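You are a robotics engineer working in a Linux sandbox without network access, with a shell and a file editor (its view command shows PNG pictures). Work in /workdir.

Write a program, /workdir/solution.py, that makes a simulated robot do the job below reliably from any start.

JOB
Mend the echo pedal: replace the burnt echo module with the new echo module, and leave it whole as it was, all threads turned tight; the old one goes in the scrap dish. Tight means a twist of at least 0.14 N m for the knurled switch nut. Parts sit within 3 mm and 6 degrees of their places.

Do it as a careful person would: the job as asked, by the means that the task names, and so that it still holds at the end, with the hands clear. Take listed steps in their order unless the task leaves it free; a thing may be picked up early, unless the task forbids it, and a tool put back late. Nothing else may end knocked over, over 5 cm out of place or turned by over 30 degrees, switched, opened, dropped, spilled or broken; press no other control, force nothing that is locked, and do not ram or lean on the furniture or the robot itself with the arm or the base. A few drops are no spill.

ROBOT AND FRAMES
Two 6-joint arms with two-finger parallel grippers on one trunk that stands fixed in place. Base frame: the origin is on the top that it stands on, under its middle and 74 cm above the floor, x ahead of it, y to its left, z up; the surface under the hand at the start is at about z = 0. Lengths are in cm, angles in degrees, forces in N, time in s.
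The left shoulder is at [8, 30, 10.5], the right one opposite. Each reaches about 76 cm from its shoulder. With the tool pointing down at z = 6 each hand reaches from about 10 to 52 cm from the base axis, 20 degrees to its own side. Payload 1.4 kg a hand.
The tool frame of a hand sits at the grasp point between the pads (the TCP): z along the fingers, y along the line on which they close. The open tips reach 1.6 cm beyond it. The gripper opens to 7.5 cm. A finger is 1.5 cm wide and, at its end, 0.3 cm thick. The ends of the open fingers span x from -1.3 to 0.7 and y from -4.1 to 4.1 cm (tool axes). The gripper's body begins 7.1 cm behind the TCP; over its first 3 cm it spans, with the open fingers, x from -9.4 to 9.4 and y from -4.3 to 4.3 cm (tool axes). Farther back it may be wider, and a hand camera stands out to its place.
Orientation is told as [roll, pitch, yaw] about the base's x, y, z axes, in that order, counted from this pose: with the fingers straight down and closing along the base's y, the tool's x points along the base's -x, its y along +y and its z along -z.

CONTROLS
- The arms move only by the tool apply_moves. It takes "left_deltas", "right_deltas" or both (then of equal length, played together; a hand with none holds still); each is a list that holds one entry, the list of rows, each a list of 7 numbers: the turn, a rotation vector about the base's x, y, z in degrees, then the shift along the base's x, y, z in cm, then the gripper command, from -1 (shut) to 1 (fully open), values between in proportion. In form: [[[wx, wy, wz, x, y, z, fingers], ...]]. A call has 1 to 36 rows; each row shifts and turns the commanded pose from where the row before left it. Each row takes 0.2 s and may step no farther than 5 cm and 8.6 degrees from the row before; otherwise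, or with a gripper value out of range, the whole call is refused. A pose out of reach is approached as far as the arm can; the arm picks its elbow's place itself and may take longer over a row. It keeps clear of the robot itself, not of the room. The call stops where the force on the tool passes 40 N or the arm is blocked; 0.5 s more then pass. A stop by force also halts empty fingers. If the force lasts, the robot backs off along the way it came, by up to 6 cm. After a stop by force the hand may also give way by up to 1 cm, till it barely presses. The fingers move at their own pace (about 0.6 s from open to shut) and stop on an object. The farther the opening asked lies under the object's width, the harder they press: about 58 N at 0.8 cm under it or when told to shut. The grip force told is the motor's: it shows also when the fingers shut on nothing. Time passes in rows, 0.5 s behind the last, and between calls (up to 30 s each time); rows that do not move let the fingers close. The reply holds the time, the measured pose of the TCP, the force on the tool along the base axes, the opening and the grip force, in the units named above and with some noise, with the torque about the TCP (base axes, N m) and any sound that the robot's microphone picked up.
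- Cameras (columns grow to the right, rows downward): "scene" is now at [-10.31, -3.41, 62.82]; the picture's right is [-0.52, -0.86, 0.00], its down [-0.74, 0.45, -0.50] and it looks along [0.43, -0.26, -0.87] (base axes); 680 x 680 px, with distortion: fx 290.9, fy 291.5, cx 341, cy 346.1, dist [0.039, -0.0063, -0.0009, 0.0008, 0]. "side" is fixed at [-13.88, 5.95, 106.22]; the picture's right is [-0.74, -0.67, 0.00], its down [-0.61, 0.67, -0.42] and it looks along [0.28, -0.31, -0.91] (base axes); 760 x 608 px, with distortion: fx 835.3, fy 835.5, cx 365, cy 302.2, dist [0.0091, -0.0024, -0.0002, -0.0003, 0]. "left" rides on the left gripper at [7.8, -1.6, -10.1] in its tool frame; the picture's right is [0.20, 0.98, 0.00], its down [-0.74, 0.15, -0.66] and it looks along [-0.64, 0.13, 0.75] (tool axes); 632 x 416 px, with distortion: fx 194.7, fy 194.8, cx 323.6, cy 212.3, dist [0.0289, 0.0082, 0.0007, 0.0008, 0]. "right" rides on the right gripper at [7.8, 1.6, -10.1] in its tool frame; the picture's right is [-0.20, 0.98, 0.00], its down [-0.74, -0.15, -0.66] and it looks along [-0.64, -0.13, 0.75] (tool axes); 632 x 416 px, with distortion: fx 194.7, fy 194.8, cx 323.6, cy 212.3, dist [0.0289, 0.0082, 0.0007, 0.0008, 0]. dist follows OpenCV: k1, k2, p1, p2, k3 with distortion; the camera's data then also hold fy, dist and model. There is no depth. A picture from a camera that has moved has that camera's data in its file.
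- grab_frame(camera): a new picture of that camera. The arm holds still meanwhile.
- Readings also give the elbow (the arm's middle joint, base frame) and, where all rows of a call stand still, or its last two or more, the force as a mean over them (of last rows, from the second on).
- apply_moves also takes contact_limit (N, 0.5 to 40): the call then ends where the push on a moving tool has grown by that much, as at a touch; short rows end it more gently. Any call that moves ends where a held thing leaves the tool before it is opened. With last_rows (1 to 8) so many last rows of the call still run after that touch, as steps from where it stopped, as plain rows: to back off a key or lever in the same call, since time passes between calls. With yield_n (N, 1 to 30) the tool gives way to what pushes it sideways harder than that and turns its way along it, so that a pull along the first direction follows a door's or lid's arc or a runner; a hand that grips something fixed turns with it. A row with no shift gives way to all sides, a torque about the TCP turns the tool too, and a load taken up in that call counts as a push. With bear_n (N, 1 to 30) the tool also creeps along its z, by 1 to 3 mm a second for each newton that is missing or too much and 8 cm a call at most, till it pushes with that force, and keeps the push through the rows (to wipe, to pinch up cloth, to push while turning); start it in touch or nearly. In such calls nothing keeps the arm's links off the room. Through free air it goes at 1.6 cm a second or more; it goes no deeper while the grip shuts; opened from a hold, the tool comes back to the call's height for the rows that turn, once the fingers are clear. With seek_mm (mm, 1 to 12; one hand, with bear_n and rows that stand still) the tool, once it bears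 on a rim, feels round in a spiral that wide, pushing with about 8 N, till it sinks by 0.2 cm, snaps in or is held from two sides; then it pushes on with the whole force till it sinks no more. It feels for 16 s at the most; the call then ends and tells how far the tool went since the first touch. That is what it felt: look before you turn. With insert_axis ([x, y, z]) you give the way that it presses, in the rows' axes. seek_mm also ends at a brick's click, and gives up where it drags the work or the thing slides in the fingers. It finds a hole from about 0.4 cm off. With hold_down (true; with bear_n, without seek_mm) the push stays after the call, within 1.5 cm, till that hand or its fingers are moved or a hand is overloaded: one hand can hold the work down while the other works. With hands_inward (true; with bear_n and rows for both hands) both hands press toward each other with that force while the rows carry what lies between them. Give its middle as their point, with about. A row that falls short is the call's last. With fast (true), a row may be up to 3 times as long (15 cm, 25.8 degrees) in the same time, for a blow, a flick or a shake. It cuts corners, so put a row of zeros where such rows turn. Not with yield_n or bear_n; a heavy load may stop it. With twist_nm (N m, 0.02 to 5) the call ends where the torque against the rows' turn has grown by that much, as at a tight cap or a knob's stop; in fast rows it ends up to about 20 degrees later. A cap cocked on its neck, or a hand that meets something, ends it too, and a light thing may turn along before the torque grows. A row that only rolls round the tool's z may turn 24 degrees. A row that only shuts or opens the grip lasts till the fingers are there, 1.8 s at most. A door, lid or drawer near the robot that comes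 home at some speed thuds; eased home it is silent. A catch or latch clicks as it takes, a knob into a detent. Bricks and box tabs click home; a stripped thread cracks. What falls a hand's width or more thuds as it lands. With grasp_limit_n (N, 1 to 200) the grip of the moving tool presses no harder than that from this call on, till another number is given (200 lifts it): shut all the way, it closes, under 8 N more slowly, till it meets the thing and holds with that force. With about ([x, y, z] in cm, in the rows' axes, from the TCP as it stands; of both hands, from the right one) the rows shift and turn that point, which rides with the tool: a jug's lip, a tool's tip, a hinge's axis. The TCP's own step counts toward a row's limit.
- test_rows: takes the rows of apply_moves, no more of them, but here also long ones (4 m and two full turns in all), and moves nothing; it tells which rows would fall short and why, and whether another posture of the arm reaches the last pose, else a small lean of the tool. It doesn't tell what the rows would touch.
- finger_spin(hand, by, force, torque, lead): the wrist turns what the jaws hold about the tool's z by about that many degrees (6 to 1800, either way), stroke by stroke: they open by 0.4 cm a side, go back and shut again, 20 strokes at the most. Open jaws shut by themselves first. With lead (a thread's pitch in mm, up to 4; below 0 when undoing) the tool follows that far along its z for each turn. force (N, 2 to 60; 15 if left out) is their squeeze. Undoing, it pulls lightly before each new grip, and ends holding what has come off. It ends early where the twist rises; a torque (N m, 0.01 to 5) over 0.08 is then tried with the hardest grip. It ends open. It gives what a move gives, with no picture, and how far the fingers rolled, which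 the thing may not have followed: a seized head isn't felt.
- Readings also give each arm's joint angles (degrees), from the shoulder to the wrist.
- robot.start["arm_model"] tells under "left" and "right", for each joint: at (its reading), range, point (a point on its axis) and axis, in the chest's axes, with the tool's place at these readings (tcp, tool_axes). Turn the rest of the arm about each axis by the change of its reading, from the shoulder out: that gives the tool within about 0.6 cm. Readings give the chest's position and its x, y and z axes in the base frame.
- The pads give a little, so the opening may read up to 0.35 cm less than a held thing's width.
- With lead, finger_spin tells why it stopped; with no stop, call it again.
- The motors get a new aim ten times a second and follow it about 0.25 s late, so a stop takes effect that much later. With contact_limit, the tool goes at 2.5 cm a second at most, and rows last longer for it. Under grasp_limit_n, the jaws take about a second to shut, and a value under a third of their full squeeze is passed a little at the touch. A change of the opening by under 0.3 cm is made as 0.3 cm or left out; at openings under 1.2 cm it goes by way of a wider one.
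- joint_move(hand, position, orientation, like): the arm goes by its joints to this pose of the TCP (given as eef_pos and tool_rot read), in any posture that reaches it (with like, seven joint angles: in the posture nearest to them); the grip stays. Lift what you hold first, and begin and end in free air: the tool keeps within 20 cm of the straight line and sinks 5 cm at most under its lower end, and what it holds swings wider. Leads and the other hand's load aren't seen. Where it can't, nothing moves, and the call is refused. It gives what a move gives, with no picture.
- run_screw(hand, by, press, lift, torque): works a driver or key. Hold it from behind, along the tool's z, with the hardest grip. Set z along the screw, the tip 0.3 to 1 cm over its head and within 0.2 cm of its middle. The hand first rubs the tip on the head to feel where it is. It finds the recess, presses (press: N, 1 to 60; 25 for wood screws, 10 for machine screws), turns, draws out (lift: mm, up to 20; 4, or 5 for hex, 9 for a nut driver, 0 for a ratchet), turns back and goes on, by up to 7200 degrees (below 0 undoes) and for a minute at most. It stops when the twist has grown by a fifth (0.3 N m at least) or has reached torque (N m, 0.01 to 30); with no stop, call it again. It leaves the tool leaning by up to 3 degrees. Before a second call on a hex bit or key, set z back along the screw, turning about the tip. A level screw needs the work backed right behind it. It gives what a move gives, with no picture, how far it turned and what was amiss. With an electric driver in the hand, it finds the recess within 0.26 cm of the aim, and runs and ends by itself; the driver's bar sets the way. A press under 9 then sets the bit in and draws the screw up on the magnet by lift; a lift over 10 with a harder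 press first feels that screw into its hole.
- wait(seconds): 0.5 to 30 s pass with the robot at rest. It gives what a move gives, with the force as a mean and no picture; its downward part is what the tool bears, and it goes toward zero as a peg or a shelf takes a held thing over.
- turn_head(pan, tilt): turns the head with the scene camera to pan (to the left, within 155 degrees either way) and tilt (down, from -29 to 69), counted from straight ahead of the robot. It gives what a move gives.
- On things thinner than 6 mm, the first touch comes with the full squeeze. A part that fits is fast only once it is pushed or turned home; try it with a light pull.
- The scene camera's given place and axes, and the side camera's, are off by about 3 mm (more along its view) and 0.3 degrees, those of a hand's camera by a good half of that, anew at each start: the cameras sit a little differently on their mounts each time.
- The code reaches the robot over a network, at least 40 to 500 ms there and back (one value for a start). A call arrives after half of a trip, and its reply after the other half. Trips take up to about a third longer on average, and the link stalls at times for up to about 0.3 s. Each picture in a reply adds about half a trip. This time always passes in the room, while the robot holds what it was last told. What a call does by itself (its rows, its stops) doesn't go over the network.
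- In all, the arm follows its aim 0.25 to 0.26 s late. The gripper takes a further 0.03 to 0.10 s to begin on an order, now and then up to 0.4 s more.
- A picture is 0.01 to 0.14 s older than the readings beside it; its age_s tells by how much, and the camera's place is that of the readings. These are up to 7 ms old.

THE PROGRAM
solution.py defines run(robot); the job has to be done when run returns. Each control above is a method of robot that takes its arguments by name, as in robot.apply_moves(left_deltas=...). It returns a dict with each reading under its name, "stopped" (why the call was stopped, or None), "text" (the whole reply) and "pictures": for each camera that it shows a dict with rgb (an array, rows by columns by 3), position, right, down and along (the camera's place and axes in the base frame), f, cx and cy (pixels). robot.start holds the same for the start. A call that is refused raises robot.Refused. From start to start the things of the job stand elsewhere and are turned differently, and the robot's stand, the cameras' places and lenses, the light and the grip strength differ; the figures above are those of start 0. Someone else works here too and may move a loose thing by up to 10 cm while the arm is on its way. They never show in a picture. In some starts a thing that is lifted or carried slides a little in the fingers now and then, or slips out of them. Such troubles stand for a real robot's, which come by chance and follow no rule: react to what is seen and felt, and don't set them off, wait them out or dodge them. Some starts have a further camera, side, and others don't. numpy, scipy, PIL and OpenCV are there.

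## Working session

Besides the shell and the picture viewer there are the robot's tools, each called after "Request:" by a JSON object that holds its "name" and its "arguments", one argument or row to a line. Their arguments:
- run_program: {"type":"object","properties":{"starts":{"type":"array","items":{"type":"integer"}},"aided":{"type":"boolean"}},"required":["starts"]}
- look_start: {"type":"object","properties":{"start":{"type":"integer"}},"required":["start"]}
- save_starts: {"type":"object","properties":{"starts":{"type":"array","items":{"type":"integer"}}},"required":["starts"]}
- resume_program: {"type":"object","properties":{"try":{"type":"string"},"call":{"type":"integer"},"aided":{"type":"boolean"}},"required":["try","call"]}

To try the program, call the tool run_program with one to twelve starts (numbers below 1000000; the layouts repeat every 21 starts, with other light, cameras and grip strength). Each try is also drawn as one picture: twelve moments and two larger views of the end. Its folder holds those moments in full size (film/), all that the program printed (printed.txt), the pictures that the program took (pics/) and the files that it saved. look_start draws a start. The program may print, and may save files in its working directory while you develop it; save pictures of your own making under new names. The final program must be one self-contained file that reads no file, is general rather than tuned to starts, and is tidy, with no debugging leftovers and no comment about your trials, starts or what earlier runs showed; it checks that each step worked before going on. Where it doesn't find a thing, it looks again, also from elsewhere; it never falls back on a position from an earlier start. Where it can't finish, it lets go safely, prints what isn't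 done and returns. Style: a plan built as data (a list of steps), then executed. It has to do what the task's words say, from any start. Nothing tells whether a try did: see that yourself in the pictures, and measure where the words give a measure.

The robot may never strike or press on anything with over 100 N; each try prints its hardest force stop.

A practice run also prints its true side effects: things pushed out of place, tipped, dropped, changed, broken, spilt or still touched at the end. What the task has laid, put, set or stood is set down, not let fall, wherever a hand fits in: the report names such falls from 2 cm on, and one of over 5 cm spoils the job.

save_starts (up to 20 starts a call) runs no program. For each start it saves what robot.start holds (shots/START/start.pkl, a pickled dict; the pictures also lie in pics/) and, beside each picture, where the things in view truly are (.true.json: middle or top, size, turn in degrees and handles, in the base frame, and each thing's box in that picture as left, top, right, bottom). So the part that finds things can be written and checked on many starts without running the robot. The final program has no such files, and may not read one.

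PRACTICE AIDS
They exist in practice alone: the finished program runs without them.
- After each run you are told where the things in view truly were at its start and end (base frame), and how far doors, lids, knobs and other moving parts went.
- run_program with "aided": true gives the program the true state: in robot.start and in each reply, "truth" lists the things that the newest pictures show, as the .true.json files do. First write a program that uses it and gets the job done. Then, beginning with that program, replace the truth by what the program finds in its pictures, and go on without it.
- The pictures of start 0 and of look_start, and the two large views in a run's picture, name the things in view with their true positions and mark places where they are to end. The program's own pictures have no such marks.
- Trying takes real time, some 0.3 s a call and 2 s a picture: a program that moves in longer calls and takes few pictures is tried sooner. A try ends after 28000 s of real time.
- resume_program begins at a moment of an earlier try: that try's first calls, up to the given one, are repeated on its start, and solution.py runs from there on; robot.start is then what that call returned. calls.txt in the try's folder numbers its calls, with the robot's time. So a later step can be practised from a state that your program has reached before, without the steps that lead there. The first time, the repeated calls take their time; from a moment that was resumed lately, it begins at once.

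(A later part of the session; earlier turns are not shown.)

```bash
cd /workdir; cat src/h_job.py
```

```text
from g_plan import *

# ---------------------------------------------------------------- the skills

HOVER = 3.5
LOOKOUTS = ((21, 28, 0), (19, 42, 30), (21, 14, -35))
RUB_FORCE, RUB_RADII = 2.5, (0.8, 0.9, 1.1, 0.8, 1.3, 1.0, 0.7, 1.3)
THREAD_PITCH, THREAD_ANGLE = 0.1, 6 * 360
SNUG_TWIST, TIGHT_TWIST = 0.18, 0.25


class Job:
    def __init__(self, robot):
        self.rig = Rig(robot)
        self.bench = Bench(self.rig)
        self.planner = Planner(self.bench)
        self.pedal, self.parts, self.frame_of = self.bench.pedal, self.bench.parts, self.bench.frame_of
        self.fixed_cameras = [name for name in ("scene", "side") if name in robot.start["pictures"]]
        self.unwound = 0.0

    # moving

    def travel(self, hand, goal, opening=None):
        """Brings a hand through free air to a pose; the other one makes room unless it has a duty."""
        if self.rig.other(hand).duty is None:
            self.make_room(self.rig.other(hand))
        self.go(hand, goal, hand.opening if opening is None else opening)

    def go(self, hand, goal, opening, slack=0.6):
        way, lack = self.planner.route(hand, goal, hand.width if hand.part else opening)
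        if lack > slack:
            hand.snags.append(goal)
            raise NoWay(f"no free way for the {hand.side} hand")
        hand.opening, hand.duty = opening, None
        hand.glide(way)

    def rest(self, hand, slack=0.6):
        side = hand.link.outward
        self.go(hand, tool_at([*(hand.link.base[:2] + [13, 15 * side]), 15, 0, 0, 50 * side]), hand.opening, slack)
        hand.duty = "rest"

    def make_room(self, hand):
        """Rests a hand; if the other one hems it in, that one leaves first."""
        try:
            self.rest(hand, 0.15)
        except NoWay:
            with suppress(NoWay):
                self.rest(self.rig.other(hand))
            self.rest(hand)

    def withdraw(self):
        """Rests both hands, the one that is farther on its own side first."""
        for hand in sorted(self.rig.hands, key=lambda hand: -hand.tool[1, 3] * hand.link.outward):
            if hand.duty != "rest":
                self.make_room(hand)

    # looking

    def look(self, hand):
        return Sight(self.rig, hand.side)

    def sights(self):
        """Pictures from ever new places."""
        for name in [hand.side for hand in self.rig.hands if hand.duty is None] + self.fixed_cameras:
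            yield Sight(self.rig, name)
        for x, y, spin in LOOKOUTS:
            for hand in [hand for hand in self.rig.hands if hand.duty != "hold"]:
                try:
                    self.travel(hand, tool_at([x, y * hand.link.outward, 13, 0, 0, spin * hand.link.outward]))
                except Trouble:
                    continue
                yield self.look(hand)
                yield Sight(self.rig, "scene")

    def find(self, *things):
        """Looks round until the places of the things are known."""
        sights = self.sights()
        while missing := [thing for thing in things if self.frame_of(thing) is None]:
            sight = next(sights, None)
            if sight is None:
                raise Trouble(f"the {missing[0].name} is not in sight")
            for thing in missing:
                if not (isinstance(thing, Part) and self.bench.spot_on_seat(sight, thing)):
                    self.bench.spot(sight, thing)

    def check(self, sight, thing):
        """Measures a thing anew and tells how far off it was; if it is not there, the step is given up."""
        before = self.frame_of(thing)
        if not self.bench.see(sight, thing):
            if not thing.hand:
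                self.bench.lose(thing)
            raise Trouble(f"the {thing.name} is not where it was")
        return norm(gap(self.frame_of(thing), before)[:3])

    def survey(self):
        bench = self.bench
        self.rig.call("turn_head", pan=0.0, tilt=69.0)
        sight = Sight(self.rig, "scene")
        bench.spot_leaflet(sight)
        bench.chart(sight)
        for hand in self.rig.hands:
            hand.rise(4.0)
        self.withdraw()
        sight = Sight(self.rig, "scene")
        if bench.leaflet.frame is None:
            bench.spot_leaflet(sight)
        self.find(self.pedal, *bench.dishes)
        self.parts["new module"].heading = self.pedal.heading
        bench.chart(sight)

    def calibrate(self, side):
        """Shows a hand the pedal from several sides, which tells the errors of its joints. Then the head looks
        at the part of the table that this arm hid before."""
        hand = next(hand for hand in self.rig.hands if hand.side == side)
        self.find(self.pedal)
        seen = 0
        for roll in (0, 55, -55):
            self.travel(hand, self.planner.overlook(hand, self.pedal, roll), 4.5)
            seen += self.bench.see(self.look(hand), self.pedal)
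        if not seen:
            self.bench.lose(self.pedal)
            raise Trouble("the pedal is not where it seemed to be")
        sight = Sight(self.rig, "scene")
        for thing in (*self.bench.dishes, self.parts["new module"]):
            self.bench.spot(sight, thing)
        self.bench.chart(sight)

    # pressing with shut fingers

    def press_on(self, hand, spot, force):
        """Presses down on the pedal with shut fingers; spot is their pose in its axes."""
        self.travel(hand, raised(self.frame_of(self.pedal) @ spot, HOVER + 0.5), 0.0)
        for height in (1.8, 0.4):
            if self.check(self.look(hand), self.pedal) > 2.0:
                raise Trouble("the pedal has been moved")
            hand.settle(raised(self.frame_of(self.pedal) @ spot, height), 0.1)
        hand.duty = "hold"
        if not hand.touch_down(0.4):
            raise Trouble("the fingers did not meet the pedal")
        hand.press(force)
        self.bench.jostle()
        log("holding", hand.side, hand.force, gap(hand.tool, self.frame_of(self.pedal) @ spot))  # dev

    def let_up(self):
        for hand in self.rig.hands:
            if hand.duty == "hold":
                hand.duty = None
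                hand.rise(2.5)

    # taking and setting down

    def take(self, part, hand, grasp, span):
        """Brings the fingers round a part, looking on the way, and shuts them."""
        self.travel(hand, raised(self.frame_of(part) @ grasp, HOVER), opening_for(part, span))
        if not part.seated:
            self.bench.attend(part, LOOSE_SPREAD)
        for height in (1.5, 0.0, 0.0):
            if self.check(self.look(hand), self.pedal if part.seated else part) > 2.0:
                raise Trouble(f"the {part.name} has been moved")
            hand.settle(raised(self.frame_of(part) @ grasp, height), 0.06 if height == 0 else 0.12)
        self.shut(hand, part, span)
        self.bench.attach(part, hand, grasp)

    def shut(self, hand, part, span):
        hand.grip(0.0)
        log("shut", part.name, hand.width, span)  # dev
        if abs(hand.width + 0.12 - span) > 0.3:
            hand.grip(opening_for(part, span))
            raise Trouble(f"the fingers did not get hold of the {part.name}")

    def pick_up(self, part, choice):
        if choice is None:
            self.bench.doubt(part)
            raise Trouble(f"no hand can take the {part.name}")
        on_pedal = self.frame_of(part)[2, 3] > DISH_FLOOR + 0.1
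        self.take(part, *choice)
        if on_pedal and not self.lifts_freely(part):
            part.fitted = True
            raise Trouble(f"the {part.name} sits fast")
        part.hand.rise(max(part.clear - 0.8, 0.5) if on_pedal else 2.5)

    def lifts_freely(self, part):
        """Tries with a light pull whether a held part comes away from the pedal; if not, lets go of it there."""
        hand, start = part.hand, part.hand.read[2, 3]
        hand.shift((0, 0, 2.0), 7)
        rise = hand.read[2, 3] - start
        log("lift test", rise)  # dev
        self.bench.jostle()
        if rise > 0.7 and self.bench.stays_down(self.look(hand), part, rise):
            return True
        hand.shift((0, 0, -2.0), 7)
        self.let_go(part, True)
        return False

    def fetch(self, part, goal):
        """Gets a part into a hand that can bring it to goal; the table serves for a change of hands."""
        for _ in range(2):
            self.find(part)
            through = self.planner.grasp(part, [self.frame_of(part), goal])
            self.pick_up(part, through or self.planner.lifting(part))
            if through:
                return
            self.park(part.name, goal)
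        raise Trouble(f"no hand can bring the {part.name} to its place")

    def let_go(self, part, seated=False):
        hand = part.hand
        hand.ease()
        self.bench.detach(part, seated)
        hand.grip(opening_for(part, hand.width))
        hand.rise(HOVER)

    def set_down(self, part, frame):
        hand = part.hand
        self.travel(hand, raised(frame @ inv(part.frame), 2.0))
        self.bench.see(self.look(hand), part)
        hand.settle(raised(frame @ inv(part.frame), 0.7), 0.15)
        if not hand.touch_down(0.7):
            raise Trouble(f"nothing bears the {part.name}")
        log("set down", part.name, gap(self.frame_of(part), frame))  # dev
        self.let_go(part)
        self.bench.attend(part, LOOSE_SPREAD)
        if not self.bench.see(self.look(hand), part):
            self.bench.lose(part)

    def park(self, name, next_place=None):
        """Brings a part that is off its seat to bare table."""
        part = self.parts[name]
        self.let_up()
        self.find(self.pedal, part)
        if not part.hand and not part.seated and part.frame[2, 3] > DISH_FLOOR:
            self.pick_up(part, self.planner.lifting(part))
        if part.hand:
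            frame = self.planner.parking(part, self.frame_of(self.pedal) @ part.seat if next_place is None else next_place)
            if frame is None:
                raise Trouble(f"no room to set the {name} down")
            self.set_down(part, frame)
        self.find(part)
        if part.seated or part.frame[2, 3] > DISH_FLOOR:
            raise Trouble(f"the {name} is not on the table")

    def discard(self, name):
        """Sets a part down in the scrap dish."""
        part, dish = self.parts[name], self.bench.scrap
        self.let_up()
        self.find(dish, part)
        if part.seated:
            raise Trouble(f"the {name} is still on its seat")
        if part.hand and self.planner.in_dish(part, dish) is None:
            self.park(name, dish.frame)
        if not part.hand and not dish.holds(part.frame, 1.3):
            self.fetch(part, raised(dish.frame, DISH_FLOOR))
        if part.hand:
            self.travel(part.hand, raised(self.place_in(dish, part) @ inv(part.frame), 5.0))
            self.find_anew(dish)
            self.set_down(part, self.place_in(dish, part))
        self.find(part)
        if not dish.holds(part.frame, 1.3):
            raise Trouble(f"the {name} is not in the {dish.name}")

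    def place_in(self, dish, part):
        frame = self.planner.in_dish(part, dish)
        if frame is None:
            raise Trouble(f"the {part.hand.side} hand does not reach into the {dish.name}")
        return frame

    def find_anew(self, thing):
        self.bench.lose(thing)
        self.find(thing)

    # taking the pedal apart

    def pull_off(self, name):
        """Pulls a part off its seat while the other hand holds the pedal down."""
        part = self.parts[name]
        self.find(self.pedal, part)
        if not part.seated:
            return
        hand, grasp, span, hold = self.planner.pull(part)
        self.press_on(self.rig.other(hand), hold, HOLD_FORCE)
        self.take(part, hand, grasp, span)
        start, self.rig.heard = hand.read, ""
        self.bench.jostle()
        for step in (2.5, 1.2, 1.2, 1.2, 1.2):
            hand.shift((0, 0, step), int(step / 0.3))
            rise = hand.read[2, 3] - start[2, 3]
            log("pull", gap(hand.read, hand.command), rise, hand.force, hand.width)  # dev
            popped = "pop" in self.rig.heard
            if rise > part.clear + 0.9 and (popped or self.bench.stays_down(self.look(hand), part, rise)):
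                hand.command = hand.read
                return
            if rise > part.clear + 1.6:
                break
        hand.shift(gap(start, hand.command), 14)
        self.let_go(part, True)
        self.confirm_seat(hand, part)
        raise Trouble(f"the {name} does not come off")

    def nut_pose(self, yaw, lift=0.0):
        nut = self.parts["nut"]
        return raised(pose(self.frame_of(nut)[:3, 3]) @ grasp_of(nut, yaw, 0.0)[0], lift)

    def ready_to_screw(self, nut, undo):
        """Holds the pedal and brings the other hand over the nut; gives it and the yaws of its strokes."""
        hand, low, high, hold = self.planner.screwing(nut)
        start, end = (low, high) if undo else (high, low)
        self.press_on(self.rig.other(hand), hold, HOLD_FORCE)
        self.travel(hand, self.nut_pose(start, HOVER), NUT_OPENING)
        self.confirm_seat(hand, nut)
        return hand, start, end

    def release_nut(self, hand):
        if hand.opening < NUT_OPENING:
            hand.ease()
            hand.grip(NUT_OPENING)
            self.bench.jostle()
            self.bench.see(self.look(hand), self.pedal)

    def regrip_nut(self, hand, yaw):
        """Brings the open fingers to a yaw round the nut and shuts them."""
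        nut = self.parts["nut"]
        self.release_nut(hand)
        hand.glide([self.nut_pose(yaw, 0.4)])
        self.confirm_seat(hand, nut)
        hand.settle(self.nut_pose(yaw), 0.1, 3)
        self.shut(hand, nut, nut.spans[0])

    def turn_nut(self, hand, start, end, **limits):
        """Makes a stroke with the nut in the fingers; tells whether a limit on the twist ended it."""
        yaws, before = np.linspace(start, end, int(abs(end - start) / 7.5) + 2)[1:], hand.read
        stop = hand.follow([hand.aim(self.nut_pose(yaw, THREAD_PITCH * (yaw - start) / 360)) for yaw in yaws], **limits)
        self.unwound += gap(hand.read, before)[5]
        log("stroke", self.parts["nut"].lift, stop, gap(hand.read, hand.command), hand.force, hand.moment, hand.width)  # dev
        if stop == "reach":
            raise NoWay(f"the {hand.side} hand does not get round")
        return stop == "twist"

    def unscrew(self, name):
        nut = self.parts[name]
        self.find(self.pedal, nut)
        if not nut.seated:
            return
        hand, start, end = self.ready_to_screw(nut, True)
        for _ in range(int(2 * THREAD_ANGLE / (end - start))):
            self.regrip_nut(hand, start)
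            self.turn_nut(hand, start, end)
            if self.unwound > THREAD_ANGLE + 60:
                self.bench.attach(nut, hand, grasp_of(nut, yaw_of(inv(self.frame_of(nut)) @ hand.tool) - 180, 0.0)[0])
                if self.lifts_freely(nut):
                    hand.rise(1.5)
                    return
        raise Trouble("the nut does not come off")

    def lift_off(self, name):
        part = self.parts[name]
        self.find(self.pedal, part)
        if not part.seated:
            return
        choice = self.planner.lifting(part) or self.planner.grasp(part, [self.frame_of(part)])
        if choice is None:
            raise Trouble(f"no hand can take the {name}")
        self.take(part, *choice)
        start = part.hand.tool
        for height in (0.8, 2.0, part.clear + 1.2):
            part.hand.settle(raised(start, height), 0.15, 2)
        self.bench.jostle()

    # putting it together

    def over_seat(self, part, lift):
        """The tool's pose that holds a part over its seat."""
        return raised(self.frame_of(self.pedal) @ part.seat @ inv(part.frame), lift)

    def off_seat(self, part):
        return own_gap(self.frame_of(part), self.frame_of(self.pedal) @ part.seat)

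    def observe(self, part, pedal_too):
        """Measures a held part and the pedal under it."""
        sight = self.look(part.hand)
        self.check(sight, part)
        if pedal_too and self.check(sight, self.pedal) > 2.0:
            raise Trouble("the pedal has been moved")
        truth("observe", part)  # dev

    def confirm_seat(self, hand, part):
        """Makes sure that a part stands on its seat, and measures how high; gives the picture that shows it."""
        for _ in range(2):
            sight = self.look(hand)
            self.check(sight, self.pedal)
            if self.bench.gauge(sight, part):
                truth("seat", part)  # dev
                return sight
        self.bench.lose(part)
        raise Trouble(f"the {part.name} is not on its seat")

    def line_up(self, part):
        """Brings a held part just over its seat. A wide one hides the pedal, so it first waits beside it."""
        hand, above = part.hand, self.over_seat(part, part.clear + 1.3)
        beside = [flat(*self.frame_of(self.pedal)[:2, 1] * side) @ above for side in (-7, 7)]
        self.travel(hand, min(beside, key=lambda t: self.planner.strain(hand, t, hand.width)) if part.wide else above)
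        self.observe(part, True)
        if part.wide:
            hand.glide([self.over_seat(part, part.clear + 1.3)], 1.2)
        for lift in (part.clear + 0.6, part.entry + 0.3):
            hand.settle(self.over_seat(part, lift), 0.06, 2)
            self.observe(part, not part.wide)
        hand.settle(self.over_seat(part, part.entry + 0.3), 0.06, 2)

    def rub(self, part, radius):
        """Rubs a held part lightly on what bears it, in a spiral that narrows toward its seat."""
        hand, share = part.hand, np.arange(1, 37) / 36
        size, angles = np.minimum(9 * share, (1 - share) / 0.89), 28 * share + CHANCE.uniform(0, 2 * np.pi)
        spiral = flat(radius * size * np.cos(angles), radius * size * np.sin(angles), self.off_seat(part)[2],
                      2.5 * part.wide * size * np.sin(1.5 * angles))
        aims = hand.aim(self.frame_of(self.pedal) @ part.seat @ spiral @ inv(part.frame))
        hand.follow(hand.link.lead_for(aims, RUB_FORCE))
        self.bench.jostle()

    def work_in(self, part, depth):
        """Lowers a held part to within depth of its seat, rubbing it over whatever stops it."""
        for radius in RUB_RADII:
            part.hand.touch_down(0.0)
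            self.observe(part, not part.wide)
            off = self.off_seat(part)
            log("borne", off, part.hand.force)  # dev
            if norm(off[:2]) > 0.55:
                break
            if off[2] < depth:
                return
            self.rub(part, radius)
        raise Trouble(f"the {part.name} does not go onto its seat")

    def fit(self, name, depth):
        """Sets a part on its seat, no higher than depth, and lets go of it."""
        part = self.parts[name]
        self.find(self.pedal, part)
        if part.fitted:
            return
        if not part.hand:
            self.fetch(part, raised(self.frame_of(self.pedal) @ part.seat, depth / 2))
        hand, self.rig.heard = part.hand, ""
        self.bench.see(self.look(hand), part)
        self.line_up(part)
        self.work_in(part, depth)
        self.let_go(part, True)
        askew = self.bench.askew(self.confirm_seat(hand, part), part)
        log("askew", askew)  # dev
        part.fitted = part.lift < depth + 0.15 and abs(askew) < 3.6
        if not part.fitted:
            raise Trouble(f"the {name} does not stand right on its seat")
        if part.wide:
            self.bench.reseat(part, True)

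    def plug_in(self, name, depth):
        """Fits a part and pushes on its top till it snaps home."""
        part = self.parts[name]
        self.find(self.pedal, part)
        if part.seated and not part.fitted:
            self.pull_off(name)
            self.let_up()
        self.fit(name, depth)
        hand, spot = self.planner.pushing(part)
        for force in PUSH_FORCES:
            self.press_on(hand, spot, force)
            self.let_up()
            self.confirm_seat(hand, part)
            if self.rig.heard.rfind("snap") > self.rig.heard.rfind("pop"):
                return
        part.fitted = False
        raise Trouble(f"the {name} does not snap home")

    def screw_on(self, name):
        """Runs the nut down its thread and turns it tight."""
        nut, friction = self.parts[name], [0.12]
        hand, start, end = self.ready_to_screw(nut, False)
        for _ in range(int(1.7 * THREAD_ANGLE / (start - end))):
            self.regrip_nut(hand, start)
            if not self.turn_nut(hand, start, end, twist_nm=SNUG_TWIST):
                friction.append(hand.moment[2])
                continue
            log("holder after stop", self.rig.other(hand).force)  # dev
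            self.rig.other(hand).press(HOLD_FORCE)
            self.regrip_nut(hand, start)
            if self.twist_to(hand, start, np.median(friction) + TIGHT_TWIST):
                self.release_nut(hand)
                hand.rise(HOVER)
                self.let_up()
                return
        raise Trouble("the nut does not get tight")

    def twist_to(self, hand, start, twist):
        """Turns the nut on in small steps; tells whether the wrist came to bear a twist."""
        holder, felt = self.rig.other(hand), []
        held_at = holder.read
        for yaw in np.arange(start, start - 60, -5.0):
            self.turn_nut(hand, yaw, yaw - 5.0)
            log("holder", holder.force, gap(holder.read, held_at))  # dev
            felt.append(hand.moment[2])
            if len(felt) > 2 and np.mean(felt[-3:]) > twist:
                return True
            if norm(gap(holder.read, held_at)[:3]) > 0.8:
                raise Trouble("the pedal turns with the nut")
        return False

    # when a step has gone wrong

    def free(self, hand):
        """Takes a hand clear of what it touches; a part that has caught on its seat stays there."""
        if hand.duty == "rest":
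            return
        hand.snags.append(hand.tool)
        hand.ease()
        part, hand.duty = hand.part, None
        if part and hand.width < part.size.min() / 2:
            self.bench.lose(part)
        if not hand.part and hand.opening < hand.width - 0.3:
            hand.grip(min(hand.width + 1.2, 7.5))
        if hand.part and self.pedal.frame is not None and norm(self.off_seat(part)[:3]) < part.entry:
            self.lifts_freely(part)
        hand.rise(float(np.clip(7.5 - hand.beads()[:, 2].min(), 0.5, 6.0)))

    def put_aside(self, hand):
        if hand.part:
            self.park(hand.part.name)
```

```bash
cd /workdir; cat src/g_plan.py src/i_run.py
```

```text
from f_bench import *

# ---------------------------------------------------------------- choosing poses and ways

IMPOSSIBLE = 30.0
HOLD_FORCE, PUSH_FORCES = 23, (27, 32, 36)
PAD, NUT_OPENING = 0.6, 3.5
TIP_CORNERS = np.array([(x, y, TIP) for x in (0.7, -0.46) for y in (0.27, -0.27)])
BODY_ENDS = np.array([(8.0, 0, -10), (-8.0, 0, -8)])
CHANCE = np.random.default_rng(0)


def crowding(margin, scale):
    """A cost that fades as a margin grows, and is forbidding below zero."""
    return np.where(margin > 0, np.exp(-np.maximum(margin, 0) / scale), IMPOSSIBLE - 3 * margin / scale)


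def minimise(cost, low, high, count=600, rounds=6):
    """The best of random tries within bounds, drawn ever closer round the good ones; and its cost."""
    low, high = np.array(low, float), np.array(high, float)
    tries = CHANCE.uniform(low, high, (2 * count, len(low)))
    costs = cost(*tries.T)
    for k in range(rounds):
        best = np.argsort(costs)[:max(count // (8 << k), 4)]
        fresh = tries[CHANCE.choice(best, count // 2)]
        fresh = np.clip(fresh + CHANCE.normal(0, 0.1 * 0.65 ** k, fresh.shape) * (high - low), low, high)
        tries, costs = np.vstack([tries[best], fresh]), np.r_[costs[best], cost(*fresh.T)]
    return tries[np.argmin(costs)], costs.min()


def grasp_of(part, yaw, pitch, along=0.0):
    """The tool's pose in a part's axes, and the width that it shuts on."""
    choice = np.round(np.asarray(yaw) / 360 * len(part.spans)).astype(int) % len(part.spans)
    tool = pose(rotation=turn(stack(0, pitch, 0)) @ DOWN) @ pose((0, 0, PAD - TIP))
    height = part.pinch - carry(tool, TIP_CORNERS)[..., 2].min(-1)
    return flat(along, 0, height, choice * 360 / len(part.spans)) @ tool, part.spans[choice]


def fingertip_on(x, y, z, lean_x, lean_y, spin):
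    """The pose at which the shut fingers touch a level surface at a point."""
    tool = tool_at(stack(0, 0, 0, lean_x, lean_y, spin))
    corners = carry(tool, TIP_CORNERS)
    middle = corners.mean(-2)
    return flat(x - middle[..., 0], y - middle[..., 1], z - corners[..., 2].min(-1)) @ tool


def opening_for(part, span):
    return np.minimum(span + (1.7 if part.wide else 0.9), 7.5)


class Planner:
    def __init__(self, bench):
        self.bench, self.rig, self.pedal = bench, bench.rig, bench.pedal

    def strain(self, hand, tools, width, without=()):
        """A cost for the nearness of joint stops, of things and of snags at each of the poses."""
        room = self.bench.room(hand.link.beads(tools, width), without)
        slim, bulky = room[..., :SLIM_BEADS], room[..., SLIM_BEADS:]
        from_snags = [norm(carry(tools, BODY_ENDS) - carry(snag, BODY_ENDS), -1).mean(-1) for snag in hand.snags]
        return (2 * crowding(hand.link.freedom(hand.aim(tools)) - 4, 6) + 2 * crowding(bulky.min(-1) - 0.5, 0.7)
                + crowding(slim.min(-1), 0.05) + 0.3 * np.exp(-slim.clip(0) / 0.15).sum(-1)
                + sum(3 * np.exp(-(distance / 6) ** 2) for distance in from_snags))

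    def best_hand(self, cost, low, high, count=200, rounds=4):
        """The hand and the numbers that suit a cost best; no hand if nothing does."""
        options = [(*minimise(lambda *a: cost(hand, *a), low, high, count, rounds), hand) for hand in self.rig.hands]
        choice, value, hand = min(options, key=lambda option: option[1])
        log("best", hand.side, choice, value)  # dev
        return (hand if value < IMPOSSIBLE else None), choice

    def grasp_strain(self, hand, part, frames, yaw, pitch, along):
        grasp, span = grasp_of(part, yaw, pitch, along)
        cost = (pitch / 22) ** 2 + (along / 4) ** 2
        for frame in frames:
            cost = cost + self.strain(hand, frame @ grasp, opening_for(part, span), [part])
            cost = cost + crowding(hand.link.freedom(hand.aim(raised(frame @ grasp, 3 + part.clear))) - 4, 4)
        return cost

    def grasp(self, part, frames):
        """The hand, grasp and span that suit a part at all of these frames, or None."""
        limits = np.array([180, 35, max(part.size[0] / 2 - 4.5, 0)])
        hand, choice = self.best_hand(lambda hand, *a: self.grasp_strain(hand, part, frames, *a), -limits, limits)
        return hand and (hand, *grasp_of(part, *choice))

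    def lifting(self, part):
        """The same for taking a part from where it is to some vacant place."""
        frame, reach = self.bench.frame_of(part), max(part.size[0] / 2 - 4.5, 0)
        places, costs = self.vacancies(part, frame)

        def cost(hand, rank, *grasp):
            return self.grasp_strain(hand, part, [frame, places[rank.astype(int)]], *grasp) + costs[rank.astype(int)]

        hand, choice = self.best_hand(cost, (0, -180, -35, -reach), (len(costs) - 1, 180, 35, reach), 800)
        return hand and (hand, *grasp_of(part, *choice[1:]))

    def hold_strain(self, holder, tools, width, x, y, lean_x, lean_y, spin):
        """The same cost for a hand that holds the pedal down while the other passes through tools."""
        top = COVER_Z if self.bench.parts["cover"].seated else BOARD_Z
        hold = self.bench.frame_of(self.pedal) @ fingertip_on(x, y, top, lean_x, lean_y, spin)
        worker = self.rig.other(holder)
        aim = holder.aim(hold)
        leads = [holder.link.lead_for(aim, share * HOLD_FORCE) for share in (1.0, 0.65, 0.3)]
        body = holder.link.hull(hold, 0.0)[:, 6:]
        commands = np.concatenate([holder.link.hull(tool, 0.0)[:, 6:] for tool in (aim, leads[0])], 1)
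        apart = np.min([np.minimum(bead_gap(body, worker.link.hull(tool, width)) - 0.8,
                                   bead_gap(commands, worker.link.hull(worker.aim(tool), width)))
                        for tool in tools], 0)
        freedom = np.min([holder.link.freedom(tool) for tool in [holder.aim(raised(hold, 4)), *leads]], 0)
        return (self.strain(holder, raised(hold, 0.45), 0.3) + 5 * crowding(apart, 0.9) + 2 * crowding(freedom - 4, 5)
                + (np.hypot(lean_x, lean_y) / 35) ** 4 + (y / 2) ** 4), hold

    def pair(self, cost, low, high):
        """The worker and the numbers that suit a cost of both hands best."""
        low, high = [*low, -7.1, -1.9, -45, -45, -180], [*high, 7.1, 1.9, 45, 45, 180]
        for count in (600, 2000):
            hand, choice = self.best_hand(lambda *a: cost(*a)[0], low, high, count, 8)
            if hand:
                return hand, choice[:-5], inv(self.bench.frame_of(self.pedal)) @ cost(hand, *choice[:, None])[1][0]
        raise Trouble("no way to bring both hands to the pedal")

    def pull(self, part):
        """The worker, its grasp and span, and the other hand's pose on the pedal, for pulling a part off."""
        frame, at = self.bench.frame_of(part), part.seat[0, 3]

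        def cost(hand, yaw, pitch, x, y, *lean):
            grasp, span = grasp_of(part, yaw, pitch)
            tools = [raised(frame @ grasp, height) for height in (0, 4)]
            strain, hold = self.hold_strain(self.rig.other(hand), tools, opening_for(part, span), x, y, *lean)
            lever = np.max([(8 - at) / (8 - x), (8 + at) / (8 + x), 2.8 / (2.8 - np.abs(y))], 0)
            return strain + self.grasp_strain(hand, part, [frame], yaw, pitch, 0.0) + 1.2 * lever ** 2, hold

        hand, choice, hold = self.pair(cost, (-180, -35), (180, 35))
        return hand, *grasp_of(part, *choice), hold

    def screwing(self, nut):
        """The worker, the least and most yaw of its strokes, and the other hand's pose on the pedal."""
        frame = pose((self.bench.frame_of(self.pedal) @ nut.seat)[:3, 3])

        def cost(hand, middle, sweep, *holding):
            tools = [frame @ grasp_of(nut, middle + share * sweep, 0 * middle)[0] for share in np.linspace(-0.5, 0.5, 9)]
            lifted = [raised(tool, 3.5) for tool in tools[::2]]
            strain, hold = self.hold_strain(self.rig.other(hand), tools[::2] + lifted, NUT_OPENING, *holding)
            rolls = [hand.link.posture(tool)["q"][:, 5] for tool in (tools[0], tools[-1])]
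            strain += 1.5 * np.max([self.strain(hand, raised(tool, 0.3), NUT_OPENING, [nut]) for tool in tools], 0)
            return strain + IMPOSSIBLE * (np.abs(np.abs(rolls[1] - rolls[0]) - sweep) > 30) + 500 / sweep, hold

        hand, (middle, sweep), hold = self.pair(cost, (-180, 60), (180, 160))
        return hand, middle - sweep / 2, middle + sweep / 2, hold

    def pushing(self, part):
        """The hand, and its pose in the pedal's axes, for pushing on the top of a seated part."""
        def push(*lean):
            return fingertip_on(part.seat[0, 3], 0, part.seat[2, 3] + part.size[2], *lean)

        def cost(hand, *lean):
            tools = self.bench.frame_of(self.pedal) @ push(*lean)
            aims = hand.aim(raised(tools, 4)), hand.link.lead_for(hand.aim(tools), PUSH_FORCES[1])
            return (self.strain(hand, raised(tools, 0.1), 0.3, [part]) + (np.hypot(*lean[:2]) / 12) ** 2
                    + sum(crowding(hand.link.freedom(aim) - 4, 4) for aim in aims))

        hand, lean = self.best_hand(cost, (-35, -35, -180), (35, 35, 180))
        if hand is None:
            raise Trouble(f"no hand can push on the {part.name}")
        return hand, push(*lean)

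    def viewpoint(self, hand, thing, width, liking):
        """A pose from which a hand's camera sees a thing from near by. liking: a further cost of the tool's
        poses and the camera's places in the thing's axes."""
        frame = self.bench.frame_of(thing)
        corners = carry(frame, stack(*np.meshgrid([-3, -1, 1, 3], [-3, 3], [1, 9])).reshape(-1, 3) * thing.size / 6)
        fingers = [(solid, inv(hand.mount), 0.3) for solid in gripper(width)]

        def cost(*numbers):
            tools = flat(*frame[:2, 3]) @ tool_at(stack(*numbers))
            points = carry(inv(tools @ hand.mount), corners)
            seen = unhidden(points.reshape(-1, 3), fingers).reshape(points.shape[:2])
            seen &= np.all(np.abs(points[..., :2]) < points[..., 2:] * [1.35, 0.9], -1)
            return (8 * (1 - seen.mean(1)) + norm(points, -1).mean(1) / 4 + self.strain(hand, raised(tools, -1), width)
                    + liking(tools, (inv(frame) @ tools @ hand.mount)[:, :3, 3]))

        choice, value = minimise(cost, (-22, -22, 4, -40, -40, -180), (22, 22, 14, 40, 40, 180), 500, 8)
        log("viewpoint", hand.side, choice, value)  # dev
        if value > IMPOSSIBLE:
            raise Trouble(f"the {hand.side} hand cannot get a view of the {thing.name}")
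        return flat(*frame[:2, 3]) @ tool_at(choice)

    def overlook(self, hand, thing, roll):
        """A view from well above, with the wrist near a roll."""
        def liking(tools, eyes):
            room = self.bench.room(hand.link.beads(tools, 4.5)).min(-1)
            turned = stack(hand.link.posture(tools)["q"][:, 5] - roll, tilt_of(tools @ pose(rotation=DOWN))) / 20
            aside = norm(tools[:, :2, 3] - self.bench.frame_of(thing)[:2, 3], 1)
            return dot(turned, turned) + aside / 5 + crowding(room - 3.0, 0.3)

        return self.viewpoint(hand, thing, 4.5, liking)

    def free_room(self, part):
        """For each cell, the distance to the nearest place that is not known to be bare table."""
        points = stack(*np.moveaxis(GRID[::2, ::2], -1, 0), 0.5, 0)
        taken = self.bench.room(points, [part]) < 0.25
        wood = cv2.morphologyEx(self.bench.wood.astype(np.uint8), cv2.MORPH_CLOSE, np.ones((5, 5), np.uint8))
        return distances(taken.repeat(2, 0).repeat(2, 1) | (wood == 0))

    def vacancies(self, part, next_place):
        """Frames for a part on bare table near where it goes next, the best ones first, and their costs."""
        x, y, yaw = CHANCE.uniform((7, -55, -180), (38, 55, 180), (40000, 3)).T
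        frames = flat(x, y, 0, yaw)
        room = self.free_room(part)[cells(carry(frames, part.beads[::2, :3]))].min(-1) - (1.4 if part.wide else 2.1)
        costs = (3 * crowding(room, 0.8) + norm(frames[:, :2, 3] - next_place[:2, 3], 1) / 8
                 + (wrap(yaw - yaw_of(next_place), part.period or 1) / 90) ** 2)
        best = np.argsort(costs)[:np.clip(np.sum(room > 0), 1, 2500)]
        return frames[best], costs[best]

    def place(self, part, frames, costs):
        """The one of some frames with their costs at which a held part is best set down, or None."""
        hand, tools = part.hand, frames @ inv(part.frame)
        costs = (costs + self.strain(hand, raised(tools, 0.1), opening_for(part, hand.width))
                 + crowding(hand.link.freedom(hand.aim(raised(tools, 4))) - 4, 4))
        log("place", part.name, frames[np.argmin(costs), :2, 3], yaw_of(frames[np.argmin(costs)]), costs.min(), np.sum(costs < IMPOSSIBLE))  # dev
        return frames[np.argmin(costs)] if costs.min() < IMPOSSIBLE else None

    def parking(self, part, next_place):
        return self.place(part, *self.vacancies(part, next_place))

    def in_dish(self, part, dish):
        x, y, yaw = CHANCE.uniform(-1, 1, (3, 2000)) * [[2.2], [1.2], [180]]
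        return self.place(part, dish.frame @ flat(x, y, DISH_FLOOR, yaw), (x / 2) ** 2 + (y / 1.5) ** 2)

    def route(self, hand, goal, width):
        """Corners of a way through free air to a goal, and by how much it lacks the wanted margins."""
        start, end, other = hand.link.coordinates(hand.tool), hand.link.coordinates(goal), self.rig.other(hand)
        arm, hull = other.beads()[10:], other.link.hull(other.sent, other.width)[10:]
        scale = np.array([1, 1, 1, 0.15, 0.15, 0.12])
        steps = int(np.clip(norm((end - start) * scale) / 2.5, 5, 22))

        def corners(height, x, y, share):
            first, last = (stack(*point[:2], np.maximum(point[2], height), *point[3:]) for point in (start, end))
            middle = (first + last) / 2 + stack(x, y, 0, *np.outer(end[3:] - start[3:], share))
            return np.stack(np.broadcast_arrays(start, first, middle, last, end), 1)

        def margins(points):
            tools = tool_at(points)
            beads, aims = hand.beads(tools, width), hand.aim(tools)
            apart = np.minimum(bead_gap(beads[..., 10:, :], arm), bead_gap(hand.link.hull(aims, width), hull))
            return stack(self.bench.room(beads).min(-1), apart / 2, hand.link.freedom(aims) / 4)

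        at_ends = margins(np.array([start, end]))

        def cost(*numbers):
            way = corners(*numbers)
            points = np.concatenate([np.linspace(way[:, k], way[:, k + 1], count + 1, axis=1)[:, 1:]
                                     for k, count in enumerate((2, steps, steps, 2))], 1)
            wanted = np.minimum(*(margin + 0.15 * norm((points - point) * scale, -1)[..., None] - 0.15
                                  for margin, point in zip(at_ends, (start, end))))
            had = margins(points)
            lack, pinch = ((np.minimum(wanted, most) - had).max((1, 2)).clip(0) for most in (1.3, (1.3, 1.9, 3.0)))
            length = norm(np.diff(way, axis=1) * scale, -1).sum(1)
            return 36 * lack + 4 * pinch + length / 30 + way[:, 2, 2] * (0.3 if hand.part else 0.02), lack, pinch

        heights = np.arange(min(start[2], end[2]), 18.5, 1.0)
        numbers = stack(heights, 0, 0, 0)
        costs, lack, pinch = cost(*numbers.T)
        choice = numbers[np.argmin(costs)]
        if (lack + pinch / 4)[np.argmin(costs)] > 0.1:
            detour, value = minimise(lambda *a: cost(*a)[0], (heights[0], -18, -18, -0.5), (18, 18, 18, 0.5), 60, 4)
            choice = detour if value < costs.min() else choice
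        log("route", hand.side, choice, np.ravel(cost(*choice[:, None])[1:]))  # dev
        return tool_at(corners(*choice[:, None])[0, 1:]), cost(*choice[:, None])[1][0]
from h_job import *

# ---------------------------------------------------------------- the plan

ATTEMPTS = 8
# Each step is a name and its actions (a method of Job with its arguments). After a mishap the step begins again;
# an action whose result still stands passes at once.
PLAN = [
    ("look round", [("survey",)]),
    ("calibrate the left hand", [("calibrate", "left")]),
    ("calibrate the right hand", [("calibrate", "right")]),
    ("take knob 3 off", [("pull_off", "knob 3"), ("park", "knob 3")]),
    ("take knob 2 off", [("pull_off", "knob 2"), ("park", "knob 2")]),
    ("take knob 1 off", [("pull_off", "knob 1"), ("park", "knob 1")]),
    ("take the nut off", [("unscrew", "nut"), ("park", "nut")]),
    ("take the cover off", [("lift_off", "cover"), ("park", "cover")]),
    ("scrap the burnt module", [("pull_off", "burnt module"), ("discard", "burnt module")]),
    ("plug the new module in", [("plug_in", "new module", 0.25)]),
    ("put the cover on", [("fit", "cover", 0.35)]),
    ("screw the nut tight", [("fit", "nut", 1.1), ("screw_on", "nut")]),
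    ("put knob 1 on", [("plug_in", "knob 1", 0.45)]),
    ("put knob 2 on", [("plug_in", "knob 2", 0.45)]),
    ("put knob 3 on", [("plug_in", "knob 3", 0.45)]),
    ("take the hands clear", [("withdraw",)]),
]


def tried(action, *arguments):
    """Runs an action and tells whether it worked."""
    try:
        action(*arguments)
    except Trouble as trouble:
        print(f"{action.__name__}: {trouble}")
        log("TROUBLE", action.__name__, trouble)  # dev
        return False
    return True


def recover(job, empty_hands):
    """Frees the hands, the one that holds the pedal last, and may set down what they carry."""
    for hand in sorted(job.rig.hands, key=lambda hand: hand.duty == "hold"):
        tried(job.free, hand)
    for hand in job.rig.hands if empty_hands else ():
        tried(job.put_aside, hand)


def carry_out(job, actions):
    for hand in job.rig.hands:
        hand.snags = []
    for attempt in range(ATTEMPTS):
        if all(tried(getattr(job, action), *arguments) for action, *arguments in actions):
            return True
        recover(job, attempt % 2 == 1)
    return False


def run(robot):
    job = Job(robot)
    for index, (_, actions) in enumerate(PLAN):
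        if not carry_out(job, actions):
            tried(job.withdraw)
            print("Not done:", "; ".join(name for name, _ in PLAN[index:]))
            return
    print("The pedal is mended and the burnt module is in the scrap dish.")
```

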